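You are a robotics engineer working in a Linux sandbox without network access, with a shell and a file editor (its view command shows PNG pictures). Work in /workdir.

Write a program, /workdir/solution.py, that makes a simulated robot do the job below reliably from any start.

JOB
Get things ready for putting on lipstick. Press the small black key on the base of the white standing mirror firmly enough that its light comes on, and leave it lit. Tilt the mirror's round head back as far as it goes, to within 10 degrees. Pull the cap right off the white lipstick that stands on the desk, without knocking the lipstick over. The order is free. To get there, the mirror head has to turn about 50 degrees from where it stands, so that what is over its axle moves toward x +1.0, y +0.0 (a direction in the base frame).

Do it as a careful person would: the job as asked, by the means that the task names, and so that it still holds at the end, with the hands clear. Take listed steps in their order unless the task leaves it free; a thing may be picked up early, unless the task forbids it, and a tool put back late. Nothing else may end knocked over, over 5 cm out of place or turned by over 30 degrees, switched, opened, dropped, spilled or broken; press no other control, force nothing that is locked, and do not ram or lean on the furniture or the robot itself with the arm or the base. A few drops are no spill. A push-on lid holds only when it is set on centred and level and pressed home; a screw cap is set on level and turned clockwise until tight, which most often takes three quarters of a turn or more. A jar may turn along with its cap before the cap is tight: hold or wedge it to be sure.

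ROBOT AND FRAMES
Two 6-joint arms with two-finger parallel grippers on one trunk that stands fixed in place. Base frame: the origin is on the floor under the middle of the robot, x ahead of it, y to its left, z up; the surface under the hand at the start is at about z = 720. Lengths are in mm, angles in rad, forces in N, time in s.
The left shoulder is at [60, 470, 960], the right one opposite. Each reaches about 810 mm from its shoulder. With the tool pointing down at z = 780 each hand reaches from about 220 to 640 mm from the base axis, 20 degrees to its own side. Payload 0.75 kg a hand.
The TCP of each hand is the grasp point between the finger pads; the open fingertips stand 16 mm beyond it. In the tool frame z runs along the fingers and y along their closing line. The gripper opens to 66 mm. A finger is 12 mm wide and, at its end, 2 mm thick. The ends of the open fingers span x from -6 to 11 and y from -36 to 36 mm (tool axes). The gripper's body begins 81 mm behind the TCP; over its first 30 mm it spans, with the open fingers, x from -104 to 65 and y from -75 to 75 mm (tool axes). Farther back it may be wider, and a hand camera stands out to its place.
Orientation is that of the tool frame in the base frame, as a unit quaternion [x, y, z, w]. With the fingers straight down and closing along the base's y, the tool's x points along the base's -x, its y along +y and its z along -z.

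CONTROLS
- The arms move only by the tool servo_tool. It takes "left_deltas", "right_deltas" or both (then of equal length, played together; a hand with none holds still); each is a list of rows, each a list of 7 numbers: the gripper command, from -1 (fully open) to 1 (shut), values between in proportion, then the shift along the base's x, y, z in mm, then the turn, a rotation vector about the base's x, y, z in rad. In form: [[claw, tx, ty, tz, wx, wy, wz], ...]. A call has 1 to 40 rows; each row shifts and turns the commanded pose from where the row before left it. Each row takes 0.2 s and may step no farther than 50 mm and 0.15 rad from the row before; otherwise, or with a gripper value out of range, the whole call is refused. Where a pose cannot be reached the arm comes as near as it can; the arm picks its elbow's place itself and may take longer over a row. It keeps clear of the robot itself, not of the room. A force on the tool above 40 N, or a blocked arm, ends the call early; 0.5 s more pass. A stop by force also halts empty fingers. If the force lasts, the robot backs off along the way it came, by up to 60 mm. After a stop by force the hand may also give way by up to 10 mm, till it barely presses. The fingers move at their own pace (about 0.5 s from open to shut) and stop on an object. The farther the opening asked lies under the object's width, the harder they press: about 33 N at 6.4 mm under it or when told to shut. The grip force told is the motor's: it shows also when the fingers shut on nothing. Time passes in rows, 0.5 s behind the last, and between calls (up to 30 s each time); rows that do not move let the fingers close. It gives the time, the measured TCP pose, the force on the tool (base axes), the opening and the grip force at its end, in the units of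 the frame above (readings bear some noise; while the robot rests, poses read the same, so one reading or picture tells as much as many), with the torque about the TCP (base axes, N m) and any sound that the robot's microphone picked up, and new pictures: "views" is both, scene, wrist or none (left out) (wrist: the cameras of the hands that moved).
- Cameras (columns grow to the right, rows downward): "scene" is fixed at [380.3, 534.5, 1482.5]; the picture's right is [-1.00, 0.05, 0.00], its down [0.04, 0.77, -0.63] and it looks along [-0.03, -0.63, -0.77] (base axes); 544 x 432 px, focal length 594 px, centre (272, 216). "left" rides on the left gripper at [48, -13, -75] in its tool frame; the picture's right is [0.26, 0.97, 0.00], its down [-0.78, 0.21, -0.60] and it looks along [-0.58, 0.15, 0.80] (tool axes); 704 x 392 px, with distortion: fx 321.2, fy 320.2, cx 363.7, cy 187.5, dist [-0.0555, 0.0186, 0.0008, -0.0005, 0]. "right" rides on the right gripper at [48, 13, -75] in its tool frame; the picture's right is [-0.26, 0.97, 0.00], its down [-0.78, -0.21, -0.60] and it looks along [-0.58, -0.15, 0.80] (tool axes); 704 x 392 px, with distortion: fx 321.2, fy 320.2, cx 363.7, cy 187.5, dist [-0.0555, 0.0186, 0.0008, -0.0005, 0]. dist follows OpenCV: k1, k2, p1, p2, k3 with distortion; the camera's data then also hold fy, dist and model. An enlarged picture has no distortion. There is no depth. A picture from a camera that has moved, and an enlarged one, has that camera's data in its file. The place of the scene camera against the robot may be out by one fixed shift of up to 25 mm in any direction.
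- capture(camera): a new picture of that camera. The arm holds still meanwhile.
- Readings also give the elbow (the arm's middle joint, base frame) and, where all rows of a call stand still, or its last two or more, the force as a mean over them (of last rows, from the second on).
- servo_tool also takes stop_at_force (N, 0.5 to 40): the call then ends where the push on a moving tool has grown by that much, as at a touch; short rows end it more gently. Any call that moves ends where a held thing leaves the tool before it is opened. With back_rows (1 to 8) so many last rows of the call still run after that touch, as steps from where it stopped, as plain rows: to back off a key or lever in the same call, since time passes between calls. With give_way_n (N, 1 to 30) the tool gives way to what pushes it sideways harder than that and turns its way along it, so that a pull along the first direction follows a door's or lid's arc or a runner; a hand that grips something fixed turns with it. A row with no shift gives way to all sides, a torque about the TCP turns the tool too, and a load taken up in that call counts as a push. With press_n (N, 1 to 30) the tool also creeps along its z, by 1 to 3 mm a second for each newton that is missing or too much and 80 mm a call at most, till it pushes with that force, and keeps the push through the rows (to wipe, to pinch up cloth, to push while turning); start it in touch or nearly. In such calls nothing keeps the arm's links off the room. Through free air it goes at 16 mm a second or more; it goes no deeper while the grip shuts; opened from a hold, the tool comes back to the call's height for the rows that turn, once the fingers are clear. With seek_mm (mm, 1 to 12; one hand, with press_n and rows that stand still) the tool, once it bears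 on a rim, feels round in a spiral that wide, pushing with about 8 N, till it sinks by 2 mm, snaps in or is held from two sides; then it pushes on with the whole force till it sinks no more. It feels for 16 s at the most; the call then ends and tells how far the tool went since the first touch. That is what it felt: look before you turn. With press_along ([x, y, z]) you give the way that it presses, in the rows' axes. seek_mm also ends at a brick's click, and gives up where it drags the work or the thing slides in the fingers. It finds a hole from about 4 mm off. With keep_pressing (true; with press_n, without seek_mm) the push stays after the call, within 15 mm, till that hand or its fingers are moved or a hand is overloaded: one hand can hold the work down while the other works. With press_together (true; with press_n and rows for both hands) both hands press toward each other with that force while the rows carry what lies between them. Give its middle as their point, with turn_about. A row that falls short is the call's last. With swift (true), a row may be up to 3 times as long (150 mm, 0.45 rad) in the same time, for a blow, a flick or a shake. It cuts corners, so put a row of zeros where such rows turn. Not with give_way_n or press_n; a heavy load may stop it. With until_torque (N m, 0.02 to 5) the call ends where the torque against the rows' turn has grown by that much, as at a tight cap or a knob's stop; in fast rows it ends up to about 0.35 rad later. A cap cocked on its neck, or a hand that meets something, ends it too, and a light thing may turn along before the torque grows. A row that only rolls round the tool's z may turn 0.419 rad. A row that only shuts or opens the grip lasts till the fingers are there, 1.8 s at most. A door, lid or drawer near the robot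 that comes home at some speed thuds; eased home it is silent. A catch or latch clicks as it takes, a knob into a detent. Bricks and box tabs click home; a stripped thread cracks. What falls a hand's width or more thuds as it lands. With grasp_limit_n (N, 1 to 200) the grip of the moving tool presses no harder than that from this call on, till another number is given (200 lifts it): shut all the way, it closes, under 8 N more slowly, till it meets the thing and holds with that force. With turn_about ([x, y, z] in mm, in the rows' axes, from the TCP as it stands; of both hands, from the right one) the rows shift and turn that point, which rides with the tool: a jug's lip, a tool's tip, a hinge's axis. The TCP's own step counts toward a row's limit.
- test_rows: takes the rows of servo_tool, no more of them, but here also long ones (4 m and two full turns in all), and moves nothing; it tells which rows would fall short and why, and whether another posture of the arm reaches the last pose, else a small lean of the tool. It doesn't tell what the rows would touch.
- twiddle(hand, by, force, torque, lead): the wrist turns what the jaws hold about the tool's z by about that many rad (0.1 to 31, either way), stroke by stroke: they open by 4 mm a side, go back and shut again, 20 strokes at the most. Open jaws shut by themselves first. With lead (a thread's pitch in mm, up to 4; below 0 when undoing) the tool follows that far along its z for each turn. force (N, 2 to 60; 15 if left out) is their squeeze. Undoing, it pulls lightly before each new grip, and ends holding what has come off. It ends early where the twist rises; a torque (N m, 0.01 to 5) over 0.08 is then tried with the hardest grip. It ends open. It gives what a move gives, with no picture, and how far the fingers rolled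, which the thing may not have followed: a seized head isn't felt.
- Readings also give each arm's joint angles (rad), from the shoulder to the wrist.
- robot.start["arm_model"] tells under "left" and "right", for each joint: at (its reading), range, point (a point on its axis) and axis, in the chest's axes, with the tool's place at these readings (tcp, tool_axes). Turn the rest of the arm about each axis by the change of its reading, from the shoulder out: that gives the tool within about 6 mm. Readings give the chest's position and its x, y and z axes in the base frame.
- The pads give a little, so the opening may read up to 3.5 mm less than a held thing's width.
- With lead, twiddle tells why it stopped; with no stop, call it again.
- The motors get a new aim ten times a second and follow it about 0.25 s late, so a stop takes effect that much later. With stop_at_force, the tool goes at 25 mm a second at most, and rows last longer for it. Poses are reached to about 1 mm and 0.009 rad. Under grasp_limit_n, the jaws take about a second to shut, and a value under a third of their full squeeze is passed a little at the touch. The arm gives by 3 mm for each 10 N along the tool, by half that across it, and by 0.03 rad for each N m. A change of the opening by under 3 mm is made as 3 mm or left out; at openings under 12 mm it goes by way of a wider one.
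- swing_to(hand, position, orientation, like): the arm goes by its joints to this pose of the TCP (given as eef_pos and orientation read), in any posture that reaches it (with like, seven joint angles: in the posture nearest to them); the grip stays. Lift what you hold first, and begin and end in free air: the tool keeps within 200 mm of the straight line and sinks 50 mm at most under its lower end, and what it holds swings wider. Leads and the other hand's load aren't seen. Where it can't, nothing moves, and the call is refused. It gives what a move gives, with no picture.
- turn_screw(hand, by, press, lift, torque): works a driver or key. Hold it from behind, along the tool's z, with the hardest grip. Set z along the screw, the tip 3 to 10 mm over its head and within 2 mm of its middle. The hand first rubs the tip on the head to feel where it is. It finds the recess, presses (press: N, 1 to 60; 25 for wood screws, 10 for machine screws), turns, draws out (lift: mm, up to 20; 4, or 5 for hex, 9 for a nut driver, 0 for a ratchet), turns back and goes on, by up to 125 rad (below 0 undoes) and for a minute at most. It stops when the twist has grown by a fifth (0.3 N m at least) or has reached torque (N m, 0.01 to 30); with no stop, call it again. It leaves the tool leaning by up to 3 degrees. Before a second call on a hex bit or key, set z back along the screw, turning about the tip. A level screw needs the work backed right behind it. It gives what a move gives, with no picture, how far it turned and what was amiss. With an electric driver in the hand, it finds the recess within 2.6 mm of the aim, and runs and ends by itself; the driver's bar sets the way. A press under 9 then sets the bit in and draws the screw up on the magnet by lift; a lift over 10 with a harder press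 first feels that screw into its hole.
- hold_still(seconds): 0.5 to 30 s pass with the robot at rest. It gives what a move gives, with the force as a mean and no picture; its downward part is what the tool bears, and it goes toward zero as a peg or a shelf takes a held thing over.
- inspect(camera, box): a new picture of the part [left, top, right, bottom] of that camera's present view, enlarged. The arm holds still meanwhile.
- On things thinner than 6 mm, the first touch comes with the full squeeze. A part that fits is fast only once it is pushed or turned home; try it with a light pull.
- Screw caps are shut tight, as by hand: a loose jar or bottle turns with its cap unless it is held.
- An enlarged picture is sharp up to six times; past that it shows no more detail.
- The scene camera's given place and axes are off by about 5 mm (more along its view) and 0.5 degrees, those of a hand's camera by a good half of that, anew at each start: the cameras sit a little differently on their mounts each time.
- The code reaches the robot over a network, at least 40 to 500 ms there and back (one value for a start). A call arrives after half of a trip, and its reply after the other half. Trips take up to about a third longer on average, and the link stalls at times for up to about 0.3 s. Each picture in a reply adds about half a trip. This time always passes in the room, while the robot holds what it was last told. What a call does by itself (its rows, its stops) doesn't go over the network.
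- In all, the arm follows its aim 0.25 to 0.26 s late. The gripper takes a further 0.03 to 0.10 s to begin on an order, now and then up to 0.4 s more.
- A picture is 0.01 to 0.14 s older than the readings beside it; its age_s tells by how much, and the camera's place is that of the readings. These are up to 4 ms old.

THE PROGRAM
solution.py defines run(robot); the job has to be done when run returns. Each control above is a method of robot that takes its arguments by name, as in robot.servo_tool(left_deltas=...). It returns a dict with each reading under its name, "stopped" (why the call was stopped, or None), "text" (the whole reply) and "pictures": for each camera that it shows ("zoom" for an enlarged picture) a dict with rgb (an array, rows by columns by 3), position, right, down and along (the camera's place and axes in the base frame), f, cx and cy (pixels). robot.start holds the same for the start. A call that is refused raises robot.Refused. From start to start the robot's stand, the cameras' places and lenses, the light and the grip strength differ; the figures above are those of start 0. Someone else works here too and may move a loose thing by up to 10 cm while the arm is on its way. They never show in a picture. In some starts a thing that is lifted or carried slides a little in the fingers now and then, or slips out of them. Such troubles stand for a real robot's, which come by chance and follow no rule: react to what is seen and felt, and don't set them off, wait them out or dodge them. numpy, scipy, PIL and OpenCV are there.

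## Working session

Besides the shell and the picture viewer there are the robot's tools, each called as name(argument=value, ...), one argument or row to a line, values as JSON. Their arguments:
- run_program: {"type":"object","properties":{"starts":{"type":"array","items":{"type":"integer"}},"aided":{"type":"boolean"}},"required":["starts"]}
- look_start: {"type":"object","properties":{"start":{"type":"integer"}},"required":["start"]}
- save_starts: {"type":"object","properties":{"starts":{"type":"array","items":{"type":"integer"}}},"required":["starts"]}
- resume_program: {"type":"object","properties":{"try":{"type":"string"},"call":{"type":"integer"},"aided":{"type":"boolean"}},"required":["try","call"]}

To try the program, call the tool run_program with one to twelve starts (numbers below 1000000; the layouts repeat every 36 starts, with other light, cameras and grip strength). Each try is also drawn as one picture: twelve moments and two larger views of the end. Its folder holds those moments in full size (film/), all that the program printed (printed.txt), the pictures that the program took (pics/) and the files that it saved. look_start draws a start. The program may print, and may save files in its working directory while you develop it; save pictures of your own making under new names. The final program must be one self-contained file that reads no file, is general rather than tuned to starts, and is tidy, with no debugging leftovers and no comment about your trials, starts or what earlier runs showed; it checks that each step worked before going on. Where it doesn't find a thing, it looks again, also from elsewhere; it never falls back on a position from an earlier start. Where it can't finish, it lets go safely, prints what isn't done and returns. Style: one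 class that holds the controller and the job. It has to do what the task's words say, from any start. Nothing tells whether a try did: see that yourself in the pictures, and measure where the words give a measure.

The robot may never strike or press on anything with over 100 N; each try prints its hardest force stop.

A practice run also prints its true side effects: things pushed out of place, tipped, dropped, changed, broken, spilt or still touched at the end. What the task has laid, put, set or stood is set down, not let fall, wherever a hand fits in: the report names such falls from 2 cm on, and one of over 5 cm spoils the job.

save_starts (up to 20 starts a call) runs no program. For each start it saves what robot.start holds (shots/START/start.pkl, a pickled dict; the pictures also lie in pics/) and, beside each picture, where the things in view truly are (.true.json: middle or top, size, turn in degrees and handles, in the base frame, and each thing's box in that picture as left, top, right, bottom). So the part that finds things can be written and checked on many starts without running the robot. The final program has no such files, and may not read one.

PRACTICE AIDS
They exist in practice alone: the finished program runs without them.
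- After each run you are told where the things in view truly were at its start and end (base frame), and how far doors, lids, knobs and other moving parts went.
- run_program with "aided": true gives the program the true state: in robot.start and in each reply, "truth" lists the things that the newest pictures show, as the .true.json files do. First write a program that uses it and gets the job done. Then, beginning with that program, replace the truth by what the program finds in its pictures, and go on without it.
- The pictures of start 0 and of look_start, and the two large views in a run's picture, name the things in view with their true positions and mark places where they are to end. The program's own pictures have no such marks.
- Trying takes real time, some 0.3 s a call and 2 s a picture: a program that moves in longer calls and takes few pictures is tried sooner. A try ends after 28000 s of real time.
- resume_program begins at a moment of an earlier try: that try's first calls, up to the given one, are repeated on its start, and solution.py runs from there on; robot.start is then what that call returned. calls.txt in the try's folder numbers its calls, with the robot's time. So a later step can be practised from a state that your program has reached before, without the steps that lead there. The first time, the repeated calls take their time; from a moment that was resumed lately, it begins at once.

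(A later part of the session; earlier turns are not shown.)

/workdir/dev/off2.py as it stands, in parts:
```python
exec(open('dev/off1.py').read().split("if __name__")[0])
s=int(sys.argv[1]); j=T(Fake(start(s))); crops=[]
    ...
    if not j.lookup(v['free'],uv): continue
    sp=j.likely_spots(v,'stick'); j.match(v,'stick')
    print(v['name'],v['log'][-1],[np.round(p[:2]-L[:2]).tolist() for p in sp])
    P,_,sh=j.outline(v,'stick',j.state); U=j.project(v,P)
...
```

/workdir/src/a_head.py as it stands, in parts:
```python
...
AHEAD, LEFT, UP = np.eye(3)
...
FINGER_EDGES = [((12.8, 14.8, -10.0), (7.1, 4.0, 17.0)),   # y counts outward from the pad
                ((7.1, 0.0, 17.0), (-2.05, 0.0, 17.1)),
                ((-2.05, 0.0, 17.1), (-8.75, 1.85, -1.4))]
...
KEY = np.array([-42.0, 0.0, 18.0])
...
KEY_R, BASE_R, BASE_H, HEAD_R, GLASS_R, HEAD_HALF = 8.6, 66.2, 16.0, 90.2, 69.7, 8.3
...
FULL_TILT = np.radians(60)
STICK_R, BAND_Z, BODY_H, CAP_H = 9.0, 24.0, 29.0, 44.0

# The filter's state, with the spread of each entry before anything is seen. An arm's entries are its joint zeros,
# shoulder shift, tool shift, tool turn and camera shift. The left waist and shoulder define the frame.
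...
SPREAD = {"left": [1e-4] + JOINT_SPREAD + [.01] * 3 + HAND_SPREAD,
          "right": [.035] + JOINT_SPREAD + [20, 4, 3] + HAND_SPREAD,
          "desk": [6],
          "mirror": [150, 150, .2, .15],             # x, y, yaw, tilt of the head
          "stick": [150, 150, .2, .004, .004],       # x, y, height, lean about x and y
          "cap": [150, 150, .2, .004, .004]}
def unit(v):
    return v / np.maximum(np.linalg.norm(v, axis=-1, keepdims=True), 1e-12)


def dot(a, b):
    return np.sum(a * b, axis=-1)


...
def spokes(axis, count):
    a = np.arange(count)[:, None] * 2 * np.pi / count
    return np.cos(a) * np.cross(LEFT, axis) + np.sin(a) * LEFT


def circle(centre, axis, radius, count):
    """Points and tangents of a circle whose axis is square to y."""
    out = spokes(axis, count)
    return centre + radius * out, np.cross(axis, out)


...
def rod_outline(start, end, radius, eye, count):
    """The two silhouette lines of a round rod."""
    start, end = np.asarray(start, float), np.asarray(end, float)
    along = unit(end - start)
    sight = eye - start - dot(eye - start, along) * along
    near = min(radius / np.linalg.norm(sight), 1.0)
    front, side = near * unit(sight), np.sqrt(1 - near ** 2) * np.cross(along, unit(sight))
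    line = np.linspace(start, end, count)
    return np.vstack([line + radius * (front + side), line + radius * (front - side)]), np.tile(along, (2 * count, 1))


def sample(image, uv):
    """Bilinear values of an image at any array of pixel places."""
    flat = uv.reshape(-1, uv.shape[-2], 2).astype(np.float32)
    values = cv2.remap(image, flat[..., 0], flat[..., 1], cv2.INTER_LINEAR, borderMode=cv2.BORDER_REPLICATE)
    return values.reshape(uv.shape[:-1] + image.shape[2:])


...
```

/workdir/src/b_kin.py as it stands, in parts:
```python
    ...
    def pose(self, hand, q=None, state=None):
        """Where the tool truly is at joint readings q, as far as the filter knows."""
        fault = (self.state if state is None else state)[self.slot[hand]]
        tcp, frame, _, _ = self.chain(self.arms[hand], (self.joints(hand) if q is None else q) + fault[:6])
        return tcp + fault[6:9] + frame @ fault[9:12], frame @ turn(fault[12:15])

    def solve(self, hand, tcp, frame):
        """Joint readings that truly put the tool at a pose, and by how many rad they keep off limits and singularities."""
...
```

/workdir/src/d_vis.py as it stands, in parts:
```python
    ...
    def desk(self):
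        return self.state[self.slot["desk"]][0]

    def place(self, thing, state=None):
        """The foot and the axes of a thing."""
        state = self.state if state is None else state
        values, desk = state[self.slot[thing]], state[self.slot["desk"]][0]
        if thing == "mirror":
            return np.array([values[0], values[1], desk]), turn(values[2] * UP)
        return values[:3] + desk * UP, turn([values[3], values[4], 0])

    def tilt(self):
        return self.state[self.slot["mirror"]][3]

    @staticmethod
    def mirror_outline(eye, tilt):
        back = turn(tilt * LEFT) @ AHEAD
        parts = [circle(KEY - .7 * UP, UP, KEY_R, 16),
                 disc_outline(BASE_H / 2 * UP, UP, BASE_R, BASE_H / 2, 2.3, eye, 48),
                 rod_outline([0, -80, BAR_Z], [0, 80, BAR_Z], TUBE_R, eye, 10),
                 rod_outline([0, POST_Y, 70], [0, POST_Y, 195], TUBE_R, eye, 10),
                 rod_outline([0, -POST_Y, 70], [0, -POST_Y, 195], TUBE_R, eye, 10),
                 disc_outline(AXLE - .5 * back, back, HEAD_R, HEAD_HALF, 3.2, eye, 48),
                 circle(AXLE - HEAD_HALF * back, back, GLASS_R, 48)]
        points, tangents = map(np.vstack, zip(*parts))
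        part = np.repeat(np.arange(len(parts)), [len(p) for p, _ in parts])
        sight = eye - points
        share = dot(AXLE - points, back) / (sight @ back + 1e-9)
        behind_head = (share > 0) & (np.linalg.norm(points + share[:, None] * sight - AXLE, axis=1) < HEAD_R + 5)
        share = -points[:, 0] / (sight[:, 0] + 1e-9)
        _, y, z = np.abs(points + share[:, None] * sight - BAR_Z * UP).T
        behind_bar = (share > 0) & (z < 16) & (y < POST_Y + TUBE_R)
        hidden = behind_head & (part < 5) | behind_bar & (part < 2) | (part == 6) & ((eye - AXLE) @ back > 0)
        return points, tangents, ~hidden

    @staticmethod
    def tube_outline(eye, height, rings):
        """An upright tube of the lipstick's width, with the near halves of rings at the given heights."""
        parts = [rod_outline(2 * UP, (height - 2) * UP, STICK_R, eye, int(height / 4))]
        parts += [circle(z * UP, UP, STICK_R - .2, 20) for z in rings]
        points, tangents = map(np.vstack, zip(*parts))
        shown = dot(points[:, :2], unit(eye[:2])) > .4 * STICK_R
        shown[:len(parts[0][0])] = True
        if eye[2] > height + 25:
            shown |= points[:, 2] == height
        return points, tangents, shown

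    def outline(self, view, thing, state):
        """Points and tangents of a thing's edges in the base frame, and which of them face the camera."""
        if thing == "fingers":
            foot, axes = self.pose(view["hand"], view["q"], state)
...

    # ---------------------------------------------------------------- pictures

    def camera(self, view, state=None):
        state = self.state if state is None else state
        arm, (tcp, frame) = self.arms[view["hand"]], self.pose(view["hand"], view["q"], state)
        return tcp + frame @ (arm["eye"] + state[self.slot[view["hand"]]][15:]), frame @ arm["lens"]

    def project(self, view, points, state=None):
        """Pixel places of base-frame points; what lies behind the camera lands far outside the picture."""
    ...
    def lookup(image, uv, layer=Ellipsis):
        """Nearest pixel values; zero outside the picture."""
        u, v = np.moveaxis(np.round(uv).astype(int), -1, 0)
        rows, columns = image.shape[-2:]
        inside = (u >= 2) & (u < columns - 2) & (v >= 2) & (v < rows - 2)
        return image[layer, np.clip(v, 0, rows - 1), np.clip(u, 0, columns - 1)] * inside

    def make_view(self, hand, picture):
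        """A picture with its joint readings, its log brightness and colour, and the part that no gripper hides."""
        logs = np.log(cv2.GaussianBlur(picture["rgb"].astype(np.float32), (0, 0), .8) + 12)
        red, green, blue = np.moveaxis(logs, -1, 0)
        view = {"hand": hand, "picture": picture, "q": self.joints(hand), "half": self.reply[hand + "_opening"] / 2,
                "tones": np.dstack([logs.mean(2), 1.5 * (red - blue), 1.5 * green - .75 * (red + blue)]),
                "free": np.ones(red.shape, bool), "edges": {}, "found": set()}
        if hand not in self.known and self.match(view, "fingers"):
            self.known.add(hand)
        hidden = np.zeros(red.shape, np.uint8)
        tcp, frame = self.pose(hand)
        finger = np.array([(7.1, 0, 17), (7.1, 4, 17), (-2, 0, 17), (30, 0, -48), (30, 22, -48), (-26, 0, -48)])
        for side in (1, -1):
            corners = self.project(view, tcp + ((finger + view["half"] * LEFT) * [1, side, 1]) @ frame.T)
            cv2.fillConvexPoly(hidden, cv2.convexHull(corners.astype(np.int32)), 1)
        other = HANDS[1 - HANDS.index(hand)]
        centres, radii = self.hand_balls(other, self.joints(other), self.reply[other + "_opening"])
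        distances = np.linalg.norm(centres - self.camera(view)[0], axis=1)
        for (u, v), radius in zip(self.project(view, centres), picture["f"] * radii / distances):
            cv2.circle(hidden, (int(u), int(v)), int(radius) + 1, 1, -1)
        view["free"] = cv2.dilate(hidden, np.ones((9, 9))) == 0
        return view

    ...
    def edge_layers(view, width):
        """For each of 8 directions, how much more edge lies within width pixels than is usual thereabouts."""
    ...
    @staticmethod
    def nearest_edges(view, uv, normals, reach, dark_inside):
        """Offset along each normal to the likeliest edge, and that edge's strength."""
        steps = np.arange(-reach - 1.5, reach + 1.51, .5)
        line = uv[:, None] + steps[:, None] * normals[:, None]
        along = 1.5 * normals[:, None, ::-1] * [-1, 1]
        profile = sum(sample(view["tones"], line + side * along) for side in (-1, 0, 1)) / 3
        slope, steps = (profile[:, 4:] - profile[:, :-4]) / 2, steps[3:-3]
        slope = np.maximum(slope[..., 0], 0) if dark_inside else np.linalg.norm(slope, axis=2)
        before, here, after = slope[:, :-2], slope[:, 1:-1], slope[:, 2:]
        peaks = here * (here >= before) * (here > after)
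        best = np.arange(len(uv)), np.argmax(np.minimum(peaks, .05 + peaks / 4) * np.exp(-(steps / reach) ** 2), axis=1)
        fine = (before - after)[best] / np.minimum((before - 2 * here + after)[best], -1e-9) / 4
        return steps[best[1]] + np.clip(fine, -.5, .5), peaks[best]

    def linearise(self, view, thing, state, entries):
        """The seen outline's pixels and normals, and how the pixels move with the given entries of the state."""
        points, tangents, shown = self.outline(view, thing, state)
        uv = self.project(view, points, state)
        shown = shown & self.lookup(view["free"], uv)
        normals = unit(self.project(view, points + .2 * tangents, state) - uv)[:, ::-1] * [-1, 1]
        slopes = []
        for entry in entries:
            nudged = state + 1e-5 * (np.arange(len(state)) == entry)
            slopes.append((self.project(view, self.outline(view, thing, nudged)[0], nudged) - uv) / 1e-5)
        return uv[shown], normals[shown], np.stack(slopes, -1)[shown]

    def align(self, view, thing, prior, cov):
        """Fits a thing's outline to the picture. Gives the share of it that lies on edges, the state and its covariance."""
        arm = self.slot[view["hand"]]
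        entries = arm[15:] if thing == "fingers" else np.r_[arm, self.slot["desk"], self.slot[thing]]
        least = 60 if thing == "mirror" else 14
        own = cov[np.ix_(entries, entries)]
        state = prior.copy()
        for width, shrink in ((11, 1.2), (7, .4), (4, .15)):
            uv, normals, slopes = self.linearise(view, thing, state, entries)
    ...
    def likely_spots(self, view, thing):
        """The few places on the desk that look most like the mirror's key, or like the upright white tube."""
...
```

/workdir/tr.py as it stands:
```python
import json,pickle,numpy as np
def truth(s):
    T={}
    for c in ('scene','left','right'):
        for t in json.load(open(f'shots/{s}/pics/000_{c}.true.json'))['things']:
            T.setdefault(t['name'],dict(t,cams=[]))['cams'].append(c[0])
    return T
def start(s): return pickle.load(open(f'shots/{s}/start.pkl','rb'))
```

View /workdir/v/a.png

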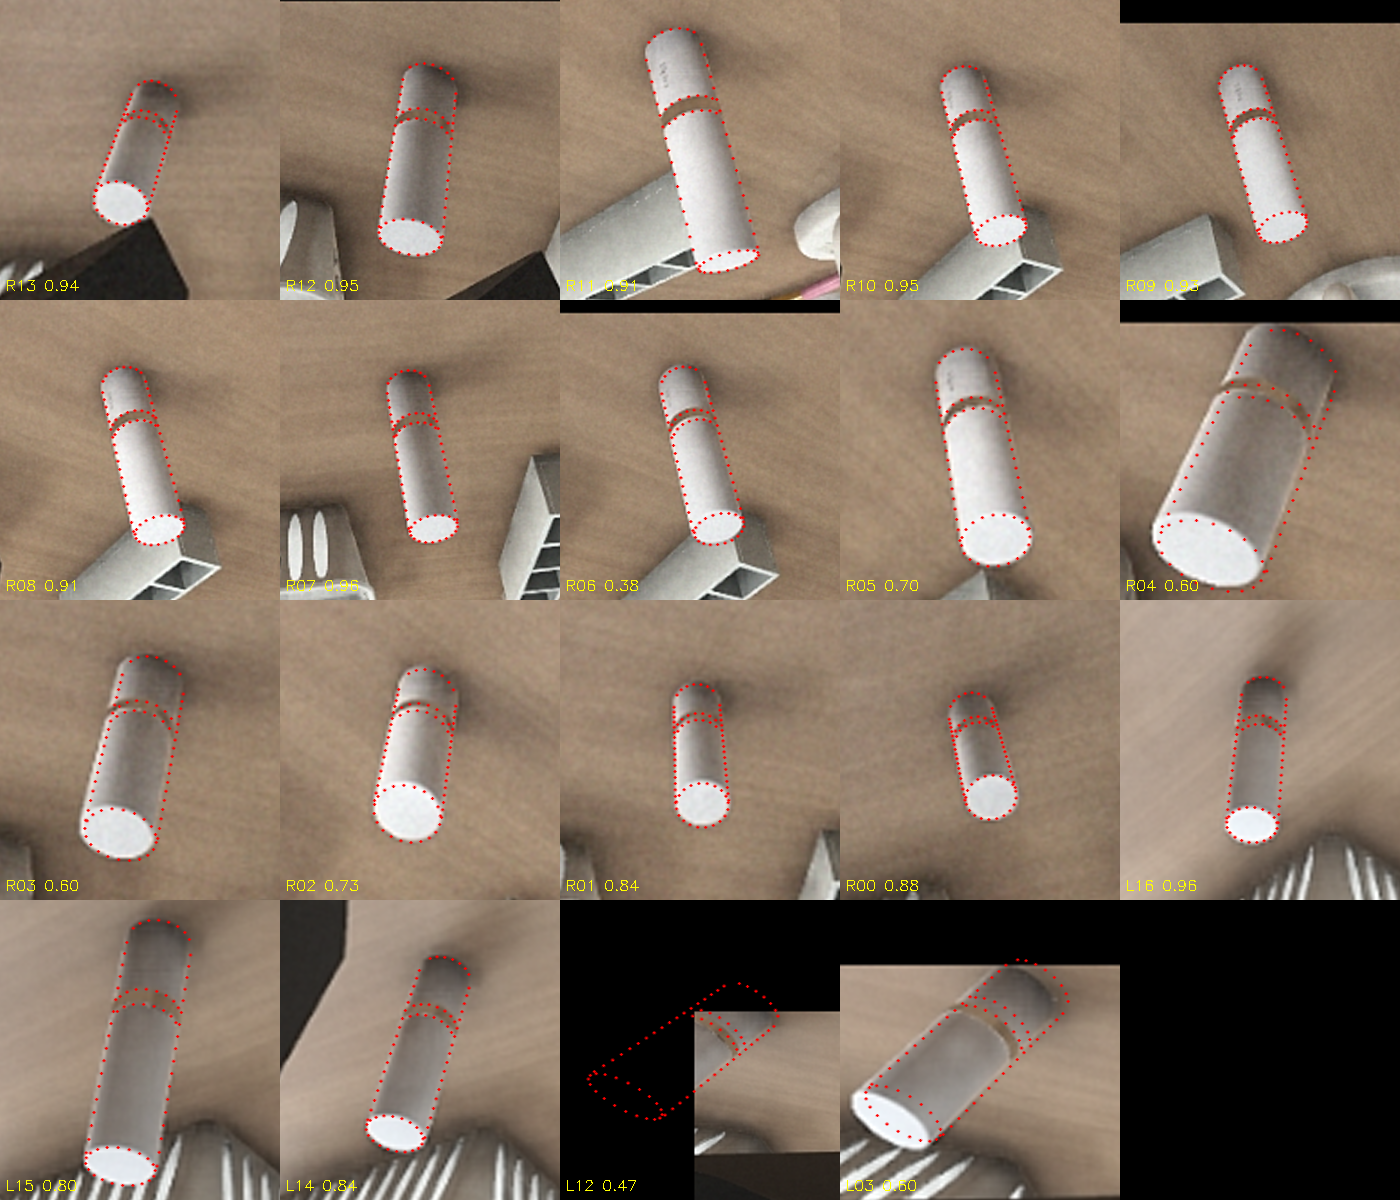

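```bash
cd /workdir; python - <<'E'
s=open('src/d_vis.py').read()
a=s.index("    def align("); 
new='''    def rough_fit(self, view, thing, prior, own, entries):
        """The best of many random states about the prior, judged by the edges near the outline."""
        state = prior.copy()
        for width, shrink in ((11, 1.2), (7, .4), (4, .15)):
            uv, normals, slopes = self.linearise(view, thing, state, entries)
            draws = shrink * self.random.normal(size=(3000, len(entries))) @ np.linalg.cholesky(own).T
            shifts = np.einsum("pck,dk->dpc", slopes, draws, optimize=True)
            if len(uv) and shifts.std() > width / 8:
                layer = np.round(np.arctan2(normals[:, 1], normals[:, 0]) * 8 / np.pi).astype(int) % 8
                scores = self.lookup(self.edge_layers(view, width), uv + shifts, layer).sum(1)
                state[entries] += draws[np.argmax(scores)]
        return state

    def fine_fit(self, view, thing, state, prior, cov, entries):
        """Iterated Kalman update from state. Gives the share of the outline that lies on edges, the state and its covariance."""
        for reach in (7, 6, 5, 4, 3, 3):
            uv, normals, slopes = self.linearise(view, thing, state, entries)
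            if len(uv) < (60 if thing == "mirror" else 20):
                return 0.0, prior, cov
            offsets, strength = self.nearest_edges(view, uv, normals, reach, thing == "fingers")
            weights = np.sqrt(np.minimum(strength / .04, 1) / (1 + (4 * offsets / reach) ** 2))
            rows = np.zeros((len(uv), len(state)))
            rows[:, entries] = np.einsum("pc,pck->pk", normals, slopes) * weights[:, None]
            gain = np.linalg.solve(rows @ cov @ rows.T + np.eye(len(uv)), rows @ cov).T
            state = prior + gain @ (weights * offsets + rows @ (state - prior))
        change = (state - prior)[entries]
        plausible = change @ np.linalg.solve(cov[np.ix_(entries, entries)], change) < 60
        if thing in TUBES:
            plausible &= self.likeness(view, thing, self.place(thing, state)[0][None], state)[0] > .15
        cov = cov - gain @ rows @ cov
        return plausible * np.mean((np.abs(offsets) < 1.2) & (strength > .012)), state, (cov + cov.T) / 2

    def align(self, view, thing, prior, cov):
        """Fits a thing's outline to the picture, from the prior and, if that isn't convincing, from a wider search."""
        arm = self.slot[view["hand"]]
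        entries = arm[15:] if thing == "fingers" else np.r_[arm, self.slot["desk"], self.slot[thing]]
        fits = [self.fine_fit(view, thing, prior, prior, cov, entries)]
        if fits[0][0] < .85:
            start = self.rough_fit(view, thing, prior, cov[np.ix_(entries, entries)], entries)
            fits.append(self.fine_fit(view, thing, start, prior, cov, entries))
        return max(fits, key=lambda fit: fit[0])

    def loosen(self, entries, spread):
        """Tells the filter that these entries may have changed by about so much."""
        self.cov[entries, entries] += np.square(spread)

    def match(self, view, thing):
        """Looks for a thing where it is expected, and learns from it if it is there."""
        return self.accept(view, thing, *self.align(view, thing, self.state, self.cov))

    def accept(self, view, thing, share, state, cov):
        if share < (.6 if thing in TUBES else .68):
            return False
        self.state, self.cov = state, cov
        self.known.add(thing)
        view["found"].add(thing)
        return True

    def likeness(self, view, thing, spots, state=None):
        """From 0 to 1, how well the colours at each spot on the desk fit the mirror's key or a white tube."""
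        def tones(offsets):
            uv = self.project(view, spots[:, None] + offsets, state)
            values = sample(view["tones"], uv)
            return values[..., 0], values[..., 1], self.lookup(view["free"], uv)

        if thing == "mirror":
            (key, _, seen), (base, warmth, clear) = tones(KEY[2] * UP + 6 * spokes(UP, 8)), tones(BASE_H * UP + 15 * spokes(UP, 12))
            marks = [(np.sort(base, axis=1)[:, 1] - key.mean(1)) / .8, seen.all(1), clear.mean(1),
                     (self.desk_warmth(view) - warmth.mean(1)) / .2]
        else:
            height = CAP_H if thing == "cap" else BODY_H + CAP_H
            front = unit((self.camera(view, state)[0] - spots) * [1, 1, 0])[:, None] * STICK_R
            side = np.cross(UP, front)
            levels = height - np.linspace(4, CAP_H - 6, 5)[:, None]
            lid, lid_warmth, seen = tones(height * UP + 5.5 * spokes(UP, 8))
            _, wall, clear = tones(front + levels * UP)
            flanks = [tones(sign * 1.5 * side + np.array([[6], [16], [30]]) * UP) for sign in (1, -1)]
            marks = [seen.all(1), clear.all(1), (lid.min(1) - 4.9) / .3, 1.3 - np.ptp(lid, axis=1) / .3,
                     (self.desk_warmth(view) - lid_warmth.max(1)) / .2]
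            marks += [(flank[1].max(1) - wall.max(1)) / .15 for flank in flanks]
            if thing == "stick":
                _, band, shown = tones(front + np.linspace(BAND_Z, BODY_H, 4)[:, None] * UP)
                _, body, _ = tones(front + np.array([[14], [18]]) * UP)
                marks += [shown.all(1), (band.max(1) - np.maximum(wall.mean(1), body.mean(1))) / .15]
        return np.prod(np.clip(marks, 0, 1), axis=0)

    def desk_spots(self, view, pitch):
        """A grid of places on the desk, as far as the picture shows them."""
        spots = np.mgrid[180:750:pitch, -500:500:pitch].reshape(2, -1).T @ np.eye(2, 3) + self.desk() * UP
        return spots[self.lookup(view["free"], self.project(view, spots))]

    def desk_warmth(self, view):
        if "warmth" not in view:
            warmth = self.lookup(view["tones"][..., 1], self.project(view, self.desk_spots(view, 10)))
            view["warmth"] = np.percentile(warmth, 70) if len(warmth) else 0.0
        return view["warmth"]

    def search(self, view, thing):
        """Looks for a thing anywhere in the picture, whatever was known of its place."""
        entries, fits = self.slot[thing], []
        cov = self.cov.copy()
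        cov[entries, :] = cov[:, entries] = 0
        cov[entries, entries] = np.square(SPREAD[thing])
        spots = self.desk_spots(view, 3)
        scores = np.concatenate([self.likeness(view, thing, part) for part in np.array_split(spots, 4) if len(part)] + [[]])
        while len(fits) < 4 and scores.max(initial=0) > .1 and not (fits and fits[-1][0] > .85):
            spot = spots[np.argmax(scores)]
            scores[np.linalg.norm(spots - spot, axis=1) < 12] = 0
            state, mark = self.state.copy(), KEY if thing == "mirror" else 30 * UP
            state[entries] = np.r_[spot[:2] - mark[:2], (0, self.tilt()) if thing == "mirror" else (0, 0, 0)]

            def mark_pixel(values):
                foot, axes = self.place(thing, values)
                return self.project(view, foot + axes @ mark, values)

            rows = np.array([mark_pixel(state + nudge) - mark_pixel(state) for nudge in 1e-5 * np.eye(len(state))]).T / 1e-5
            pinned = cov - cov @ rows.T @ np.linalg.solve(rows @ cov @ rows.T + 16 * np.eye(2), rows @ cov)
            fits.append(self.align(view, thing, state, (pinned + pinned.T) / 2))
        return bool(fits) and self.accept(view, thing, *max(fits, key=lambda fit: fit[0]))

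'''
s=s[:a]+new
s=s.replace('''        if hand not in self.known and self.match(view, "fingers"):
            self.known.add(hand)''','''        if hand not in self.known and self.match(view, "fingers"):
            self.known.add(hand)''')
open('src/d_vis.py','w').write(s)
s=open('src/a_head.py').read()
s=s.replace('''STICK_R, BAND_Z, BODY_H, CAP_H = 9.0, 24.0, 29.0, 44.0
''','''STICK_R, BAND_Z, BODY_H, CAP_H = 9.0, 24.0, 29.0, 44.0
TUBES = ("stick", "cap")
''')
open('src/a_head.py','w').write(s)
s=open('dev/off2.py').read()
s=s.replace("""    sp=j.likely_spots(v,'stick'); j.match(v,'stick')
    print(v['name'],v['log'][-1],[np.round(p[:2]-L[:2]).tolist() for p in sp])""","""    sp=j.desk_spots(v,3); sc=np.concatenate([j.likeness(v,'stick',p) for p in np.array_split(sp,4)]); near=np.linalg.norm(sp-L,axis=1)<25
    j.match(v,'stick')
    print(v['name'],v['log'][-1],'at %.2f near %.2f far %.2f'%(j.likeness(v,'stick',j.place('stick')[0][None])[0],sc[near].max(initial=0),sc[~near].max()),(sp[~near][sc[~near].argmax()]-L).round())""")
open('dev/off2.py','w').write(s)
E
python dev/off2.py 6 | tail -19;  python dev/off2.py 1 | tail -24
```

```text
R13 ('stic', 0.0) at 0.00 near 0.09 far 0.13 [-42. 187.   0.]
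R12 ('stic', 0.96) at 1.00 near 1.00 far 0.24 [-15. 154.   0.]
R11 ('stic', 0.92) at 1.00 near 1.00 far 1.00 [117. 298.   0.]
R10 ('stic', 0.97) at 1.00 near 1.00 far 0.32 [ 117. -155.    0.]
R09 ('stic', 0.95) at 1.00 near 1.00 far 1.00 [126. 361.   0.]
R08 ('stic', 0.97) at 1.00 near 1.00 far 0.35 [ 117. -155.    0.]
R07 ('stic', 0.99) at 1.00 near 1.00 far 0.18 [129. -65.   0.]
R06 ('stic', 0.64) at 1.00 near 1.00 far 0.23 [ 111. -155.    0.]
R05 ('stic', 0.9) at 1.00 near 1.00 far 1.00 [ 93. -95.   0.]
R04 ('stic', 0.63) at 1.00 near 1.00 far 0.69 [ 63. -26.   0.]
R03 ('stic', 0.77) at 1.00 near 1.00 far 0.16 [-51. 184.   0.]
R02 ('stic', 0.86) at 1.00 near 1.00 far 1.00 [ 93. -83.   0.]
R01 ('stic', 0.9) at 1.00 near 1.00 far 0.49 [237. 346.   0.]
R00 ('stic', 0.9) at 0.91 near 0.97 far 0.67 [ 90. -47.   0.]
L16 ('stic', 0.97) at 0.88 near 0.92 far 1.00 [ 255. -155.    0.]
L15 ('stic', 0.93) at 1.00 near 1.00 far 0.48 [189. -74.   0.]
L14 ('stic', 0.87) at 1.00 near 1.00 far 1.00 [ 249. -119.   -1.]
L12 ('stic', 0.0) at 0.00 near 0.00 far 0.46 [177. 364.  -1.]
L03 ('stic', 0.0) at 0.00 near 0.00 far 0.58 [177. 364.  -1.]
R13 ('stic', 0.94) at 0.90 near 0.95 far 0.51 [ 96. -82.   0.]
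R12 ('stic', 0.92) at 1.00 near 0.00 far 0.23 [177. 386.   0.]
R11 ('stic', 0.91) at 1.00 near 1.00 far 0.93 [105. 299.  -0.]
R10 ('stic', 0.91) at 1.00 near 1.00 far 0.07 [ 96. 392.   0.]
R09 ('stic', 0.86) at 1.00 near 1.00 far 1.00 [114. 368.   0.]
R08 ('stic', 0.7) at 1.00 near 1.00 far 0.08 [ 93. 392.   0.]
R07 ('stic', 0.68) at 1.00 near 1.00 far 0.18 [282. -19.  -0.]
R06 ('stic', 0.88) at 1.00 near 1.00 far 0.06 [-18. 128.  -0.]
R05 ('stic', 0.6) at 0.94 near 1.00 far 1.00 [132. 386.  -0.]
R03 ('stic', 0.94) at 1.00 near 1.00 far 1.00 [ 255. -133.   -0.]
R02 ('stic', 0.88) at 1.00 near 1.00 far 1.00 [ 96. -94.  -0.]
R01 ('stic', 0.96) at 1.00 near 1.00 far 0.38 [ 93. -40.  -0.]
R00 ('stic', 0.87) at 0.70 near 0.82 far 0.39 [ 261. -175.   -0.]
L16 ('stic', 0.95) at 1.00 near 1.00 far 1.00 [ 57. -52.  -0.]
L15 ('stic', 0.74) at 1.00 near 1.00 far 0.37 [117. -97.  -0.]
L14 ('stic', 0.9) at 1.00 near 1.00 far 1.00 [ 270. -115.    1.]
L13 ('stic', 0.0) at 0.00 near 0.00 far 0.25 [246. 260.   1.]
L12 ('stic', 0.0) at 0.00 near 1.00 far 1.00 [162. 371.   1.]
L11 ('stic', 0.0) at 0.00 near 0.00 far 0.13 [240. 245.   1.]
L09 ('stic', 0.0) at 0.00 near 0.00 far 0.21 [243. 206.   1.]
L07 ('stic', 0.0) at 0.00 near 0.00 far 0.21 [243. 215.   1.]
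L06 ('stic', 0.0) at 0.00 near 0.00 far 0.35 [225. 389.   1.]
L03 ('stic', 0.84) at 1.00 near 1.00 far 0.55 [165. 374.   1.]
L00 ('stic', 0.0) at 0.00 near 0.00 far 0.01 [  6. 242.   1.]
```

```bash
cd /workdir; python - <<'E'
s=open('src/a_head.py').read()
s=s.replace('''    return np.vstack([line + radius * (front + side), line + radius * (front - side)]), np.tile(along, (2 * count, 1))
''','''    points = np.vstack([line + radius * (front + side), line + radius * (front - side)])
    return points, np.repeat([along, -along], count, axis=0)
''')
s=s.replace('''TUBES = ("stick", "cap")
''','''TUBES = ("stick", "cap")
BRIGHTER, WARMER = np.eye(3)[:2]                 # how a picture's tones change outward across an edge
''')
open('src/a_head.py','w').write(s)
s=open('src/d_vis.py').read()
s=s.replace("return points, tangents, ~hidden","return points, tangents, np.zeros_like(points), ~hidden")
a=s.index("    @staticmethod\n    def tube_outline"); b=s.index("    # ---------------------------------------------------------------- pictures")
s=s[:a]+'''    @staticmethod
    def tube_outline(eye, height, rings):
        """An upright tube of the lipstick's width, with the near halves of rings, given as height: change of tone."""
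        parts = [rod_outline(2 * UP, (height - 2) * UP, STICK_R, eye, int(height / 4))]
        parts += [circle(z * UP, UP, STICK_R - .2, 20) for z in rings]
        points, tangents = map(np.vstack, zip(*parts))
        changes = np.repeat([WARMER, *rings.values()], [len(p) for p, _ in parts], axis=0)
        shown = dot(points[:, :2], unit(eye[:2])) > .4 * STICK_R
        shown[:len(parts[0][0])] = True
        if eye[2] > height + 25:
            shown |= points[:, 2] == height
        return points, tangents, changes, shown

    def outline(self, view, thing, state):
        """A thing's edges in the base frame: points, tangents, changes of tone (zero for any), and which face the camera."""
        if thing == "fingers":
            foot, axes = self.pose(view["hand"], view["q"], state)
            lines = [(np.add(line, [0, view["half"], 0]) * [1, side, 1])[::side]
                     for side in (1, -1) for line in FINGER_EDGES]
            points = np.vstack([np.linspace(a, b, 14)[2:-2] for a, b in lines])
            tangents = np.repeat([unit(b - a) for a, b in lines], 10, axis=0)
            return foot + points @ axes.T, tangents @ axes.T, np.tile(BRIGHTER, (len(points), 1)), np.ones(len(points), bool)
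        foot, axes = self.place(thing, state)
        eye, lid = axes.T @ (self.camera(view, state)[0] - foot), WARMER / 2 - BRIGHTER
        if thing == "mirror":
            points, tangents, *rest = self.mirror_outline(eye, state[self.slot[thing]][3])
        elif thing == "cap":
            points, tangents, *rest = self.tube_outline(eye, CAP_H, {0: WARMER, CAP_H: lid})
        elif "cap" in self.known:
            points, tangents, *rest = self.tube_outline(eye, BAND_Z, {0: WARMER, BAND_Z: -WARMER})
        else:
            rings = {0: WARMER, BAND_Z: -WARMER, BODY_H: WARMER, BODY_H + CAP_H: lid}
            points, tangents, *rest = self.tube_outline(eye, BODY_H + CAP_H, rings)
        return foot + points @ axes.T, tangents @ axes.T, *rest

'''+s[b:]
s=s.replace("def nearest_edges(view, uv, normals, reach, dark_inside):","def nearest_edges(view, uv, normals, changes, reach):")
s=s.replace("slope = np.maximum(slope[..., 0], 0) if dark_inside else np.linalg.norm(slope, axis=2)","slope = np.maximum(dot(slope, changes[:, None]), 0) if changes.any() else np.linalg.norm(slope, axis=2)")
s=s.replace("points, tangents, shown = self.outline(view, thing, state)","points, tangents, changes, shown = self.outline(view, thing, state)")
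s=s.replace("return uv[shown], normals[shown], np.stack(slopes, -1)[shown]","return uv[shown], normals[shown], changes[shown], np.stack(slopes, -1)[shown]")
s=s.replace('''            uv, normals, slopes = self.linearise(view, thing, state, entries)
            draws''','''            uv, normals, _, slopes = self.linearise(view, thing, state, entries)
            draws''')
s=s.replace('''            uv, normals, slopes = self.linearise(view, thing, state, entries)
            if len''','''            uv, normals, changes, slopes = self.linearise(view, thing, state, entries)
            if len''')
s=s.replace('''self.nearest_edges(view, uv, normals, reach, thing == "fingers")''','self.nearest_edges(view, uv, normals, changes, reach)')
open('src/d_vis.py','w').write(s)
for f in('dev/off1.py','dev/off2.py'):
    s=open(f).read().replace('P,_,sh=','P,_,_,sh='); open(f,'w').write(s)
E
python dev/off2.py 1 | tail -24;  python dev/off2.py 6 | tail -19
```

```text
R13 ('stic', 0.92) at 0.92 near 0.95 far 0.51 [ 96. -82.   0.]
R12 ('stic', 0.92) at 1.00 near 0.00 far 0.23 [177. 386.   0.]
R11 ('stic', 0.78) at 1.00 near 1.00 far 0.93 [105. 299.  -0.]
R10 ('stic', 0.89) at 1.00 near 1.00 far 0.07 [ 96. 395.   0.]
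R09 ('stic', 0.93) at 1.00 near 1.00 far 1.00 [114. 368.   0.]
R08 ('stic', 0.61) at 1.00 near 1.00 far 0.08 [ 93. 392.  -0.]
R07 ('stic', 0.66) at 1.00 near 1.00 far 0.17 [282. -19.  -0.]
R06 ('stic', 0.79) at 1.00 near 1.00 far 0.06 [  9. 134.  -0.]
R05 ('stic', 0.65) at 1.00 near 1.00 far 1.00 [132. 386.  -0.]
R03 ('stic', 0.94) at 1.00 near 1.00 far 1.00 [ 255. -133.   -0.]
R02 ('stic', 0.92) at 1.00 near 1.00 far 1.00 [ 96. -94.  -0.]
R01 ('stic', 0.95) at 1.00 near 1.00 far 0.38 [ 93. -40.  -0.]
R00 ('stic', 0.82) at 0.76 near 0.82 far 0.36 [ 261. -175.   -0.]
L16 ('stic', 0.9) at 1.00 near 1.00 far 1.00 [ 57. -52.  -0.]
L15 ('stic', 0.81) at 1.00 near 1.00 far 0.40 [117. -97.  -0.]
L14 ('stic', 0.88) at 1.00 near 1.00 far 0.93 [ 270. -115.    1.]
L13 ('stic', 0.0) at 0.00 near 0.00 far 0.26 [246. 260.   1.]
L12 ('stic', 0.0) at 0.00 near 0.95 far 1.00 [156. 368.   1.]
L11 ('stic', 0.0) at 0.00 near 0.00 far 0.13 [237. 245.   1.]
L09 ('stic', 0.0) at 0.00 near 0.00 far 0.20 [243. 251.   1.]
L07 ('stic', 0.0) at 0.00 near 0.00 far 0.20 [243. 206.   1.]
L06 ('stic', 0.0) at 0.00 near 0.00 far 0.34 [225. 389.   1.]
L03 ('stic', 0.89) at 1.00 near 1.00 far 0.55 [165. 374.   1.]
L00 ('stic', 0.0) at 0.00 near 0.00 far 0.01 [  9. 212.   1.]
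R13 ('stic', 0.0) at 0.00 near 0.28 far 0.17 [249. 190.   0.]
R12 ('stic', 0.75) at 1.00 near 1.00 far 0.22 [-21. 163.   0.]
R11 ('stic', 0.83) at 1.00 near 1.00 far 1.00 [102. 274.   0.]
R10 ('stic', 0.84) at 1.00 near 1.00 far 0.19 [ 126. -152.    0.]
R09 ('stic', 0.9) at 1.00 near 1.00 far 1.00 [126. 358.   0.]
R08 ('stic', 0.82) at 1.00 near 1.00 far 0.14 [240. 451.   0.]
R07 ('stic', 0.93) at 1.00 near 1.00 far 0.16 [ 42. -50.   0.]
R06 ('stic', 0.49) at 1.00 near 1.00 far 0.24 [ 114. -155.    0.]
R05 ('stic', 0.78) at 1.00 near 1.00 far 1.00 [147. 400.   0.]
R04 ('stic', 0.71) at 1.00 near 1.00 far 0.99 [ 63. -26.   0.]
R03 ('stic', 0.75) at 1.00 near 1.00 far 0.18 [-15. 166.   0.]
R02 ('stic', 0.87) at 1.00 near 1.00 far 1.00 [ 93. -95.   0.]
R01 ('stic', 0.82) at 1.00 near 1.00 far 0.67 [246. 361.   0.]
R00 ('stic', 0.87) at 1.00 near 0.92 far 0.66 [ 93. -47.   0.]
L16 ('stic', 0.83) at 0.89 near 0.92 far 1.00 [ 255. -155.    1.]
L15 ('stic', 0.94) at 1.00 near 1.00 far 0.47 [189. -74.   1.]
L14 ('stic', 0.83) at 1.00 near 1.00 far 1.00 [ 249. -122.   -0.]
L12 ('stic', 0.0) at 0.00 near 0.00 far 0.46 [177. 364.  -0.]
L03 ('stic', 0.0) at 0.00 near 0.00 far 0.58 [177. 364.  -0.]
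```

View /workdir/v/a.png

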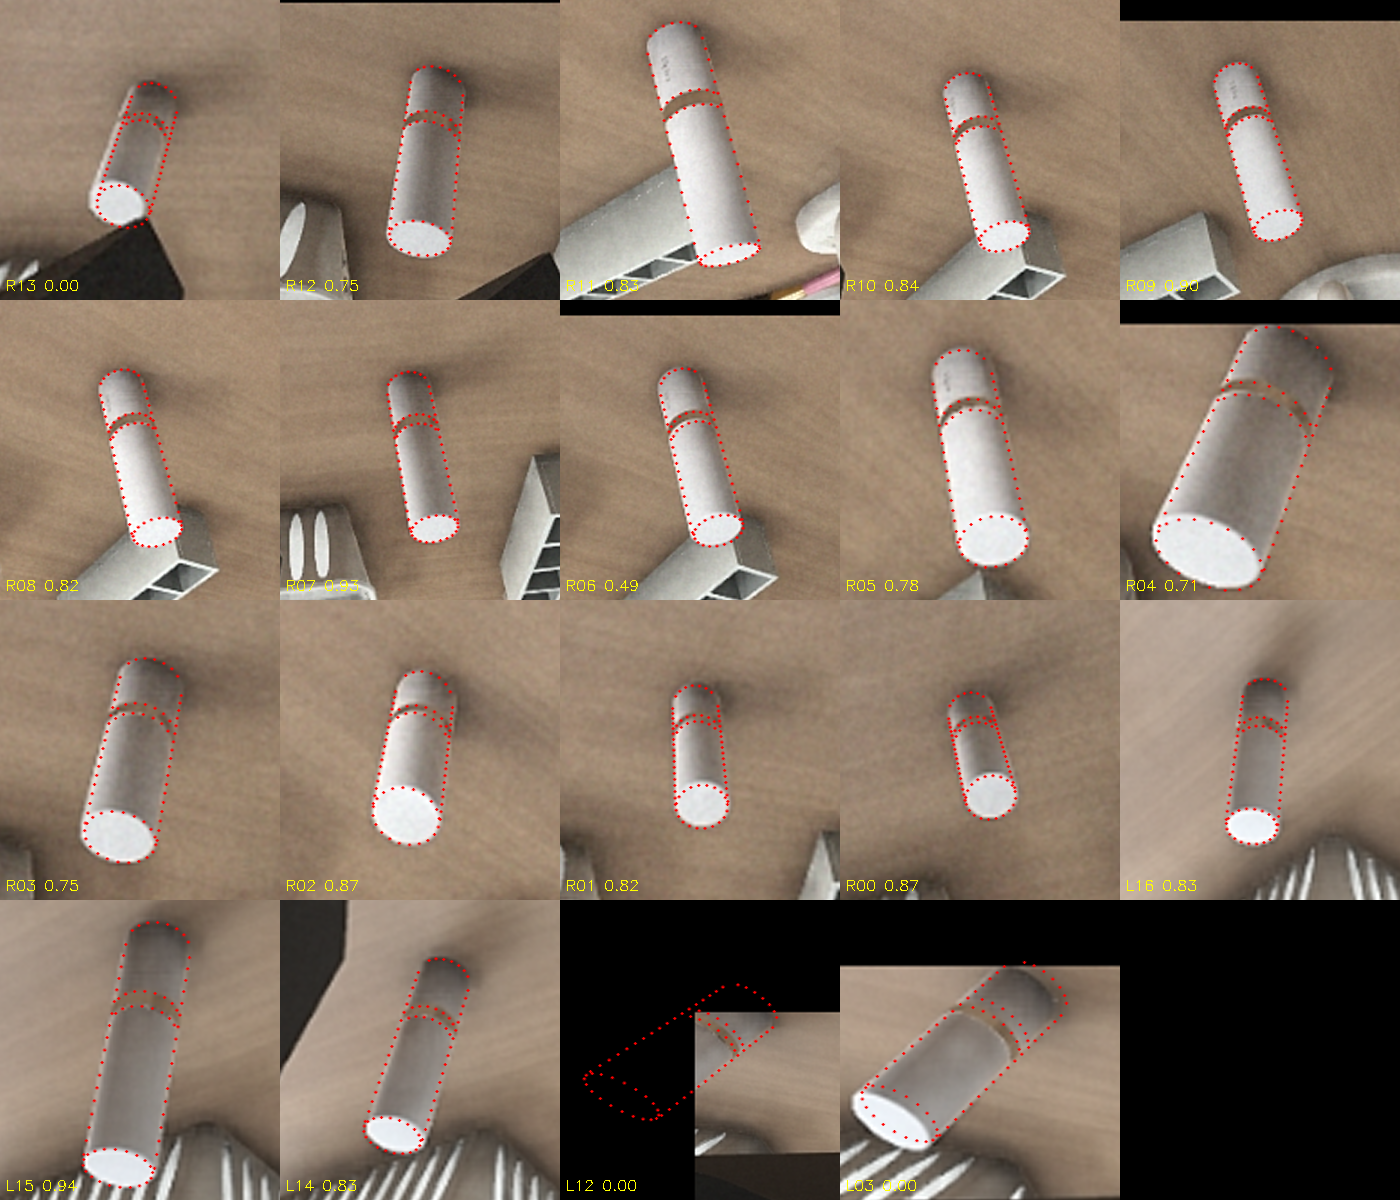

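```bash
cd /workdir; python - <<'E'
from tr import *
np.set_printoptions(precision=2,suppress=True,linewidth=170)
for s in range(0,36,3):
    st=start(s); print(s,st['left_eef_pos'],st['right_eef_pos'],np.array(st['left_orientation']),np.array(st['left_joint angles']),np.array(st['right_joint angles']))
P=np.array([[start(s)[h+'_eef_pos'] for h in('left','right')] for s in range(36)]); print(P.min(0),P.max(0))
print(start(0)['arm_model']['left']['range'],start(0)['arm_model']['left']['point'],start(0)['arm_model']['left']['tcp'])
print(start(0).keys()); print(start(0)['text'][:1500])
E
```

```text
0 [290.9, 202.8, 1119.9] [352.3, -37.1, 1033.8] [ 0.  1.  0. -0.] [0.86 0.01 0.   1.36 0.   1.78 0.86] [0.98 0.69 0.   0.62 0.   1.85 0.98]
3 [296.6, 194.5, 1136.9] [345.9, -76.0, 1034.5] [ 0.  1.  0. -0.] [0.86 0.06 0.   1.24 0.   1.85 0.86] [0.94 0.48 0.   0.97 0.   1.71 0.94]
6 [313.5, 165.6, 1088.3] [277.9, -85.0, 1073.3] [ 0.    1.    0.01 -0.  ] [ 0.88  0.14  0.    1.3  -0.    1.72  0.88] [1.06 0.31 0.   1.11 0.   1.74 1.06]
9 [322.6, 267.3, 1057.2] [289.8, -22.9, 1079.3] [ 0.  1.  0. -0.] [ 0.66 -0.09  0.    1.68  0.    1.56  0.66] [1.1  0.65 0.   0.52 0.   1.99 1.09]
12 [326.7, 262.3, 1102.2] [283.4, -62.3, 1089.3] [ 0.  1.  0. -0.] [ 0.66 -0.06  0.    1.5  -0.    1.71  0.66] [1.07 0.42 0.   0.88 0.   1.85 1.07]
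15 [345.4, 235.6, 1060.5] [284.7, -58.6, 1096.8] [ 0.    1.    0.   -0.01] [0.69 0.04 0.   1.52 0.   1.59 0.68] [1.07 0.46 0.   0.79 0.   1.9  1.07]
18 [313.1, 166.4, 1076.7] [278.9, -80.6, 1086.6] [ 0.    1.    0.01 -0.  ] [0.88 0.13 0.   1.35 0.   1.68 0.87] [1.06 0.34 0.   1.02 0.   1.8  1.06]
21 [308.0, 175.6, 1061.5] [278.7, -80.5, 1077.3] [ 0.    1.    0.01 -0.  ] [0.87 0.09 0.   1.45 0.   1.61 0.87] [1.06 0.33 0.   1.06 0.   1.76 1.06]
24 [308.0, 176.6, 1108.6] [335.5, -112.9, 1034.1] [ 0.  1.  0. -0.] [ 0.87  0.11  0.    1.27 -0.    1.77  0.87] [0.92 0.33 0.   1.2  0.   1.62 0.91]
27 [414.1, 286.3, 1036.2] [338.3, -104.0, 1034.7] [ 0.    1.    0.   -0.01] [0.48 0.14 0.   1.47 0.   1.54 0.48] [0.92 0.36 0.   1.15 0.   1.64 0.92]
30 [301.7, 185.9, 1102.5] [346.4, -74.3, 1034.6] [ 0.  1.  0. -0.] [0.87 0.06 0.   1.35 0.   1.74 0.86] [0.94 0.49 0.   0.96 0.   1.71 0.94]
33 [278.4, 219.9, 1139.8] [349.2, -58.1, 1033.8] [ 0.  1.  0. -0.] [ 0.85 -0.05  0.    1.36  0.    1.84  0.85] [0.96 0.56 0.   0.83 0.   1.76 0.96]
[[ 267.   107.  1035.1]
 [ 268.9 -148.2 1033.1]] [[ 414.1  326.4 1162.9]
 [ 352.7  -22.9 1097.5]]
[[-3.05433, 3.05433], [-1.81514, 1.22173], [0.0, 0.0], [0.03491, 3.10669], [-3.05433, 3.05433], [-1.8326, 2.19911], [-3.05433, 3.05433]] [[60.0, 470.0, -48.0], [60.0, 470.0, 0.0], [60.0, 470.0, 0.0], [100.2, 423.6, 299.6], [228.4, 275.5, 339.7], [292.6, 201.4, 359.7], [291.7, 202.1, 255.0]] [291.0, 202.8, 160.0]
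dict_keys(['stopped', 'text', 't', 'left_eef_pos', 'left_orientation', 'left_ft_force', 'left_wrist_torque', 'left_opening', 'left_gripper_force', 'left_joint angles', 'left_elbow', 'right_eef_pos', 'right_orientation', 'right_ft_force', 'right_wrist_torque', 'right_opening', 'right_gripper_force', 'right_joint angles', 'right_elbow', 'chest position', 'chest axes', 'pictures', 'arm_model'])
t: 0.0
left_eef_pos: [290.9, 202.8, 1119.9]
left_orientation: [0.0, 1.0, 0.003, -0.004]
left_ft_force: [0.6, -1.2, 0.9]
left_wrist_torque: [0.02, 0.02, -0.02]
left_opening: 65.9
left_gripper_force: 0.1
left_joint angles: [0.857, 0.005, 0.0, 1.363, 0.002, 1.784, 0.857]
left_elbow: [99.9, 424.0, 1260.0]
right_eef_pos: [352.3, -37.1, 1033.8]
right_orientation: [-0.001, 1.0, -0.006, -0.004]
right_ft_force: [-0.4, -1.0, -0.5]
right_wrist_torque: [0.04, 0.0, 0.04]
right_opening: 65.9
right_gripper_force: 0.0
right_joint angles: [0.977, 0.686, 0.0, 0.62, 0.002, 1.852, 0.976]
right_elbow: [192.2, -274.0, 1155.0]
chest position: [0.1, 0.1, 960.1]
chest axes: [[1.0, 0.0, 0.0], [0.0, 1.0, 0.0], [0.0, 0.0, 1.0]]
```

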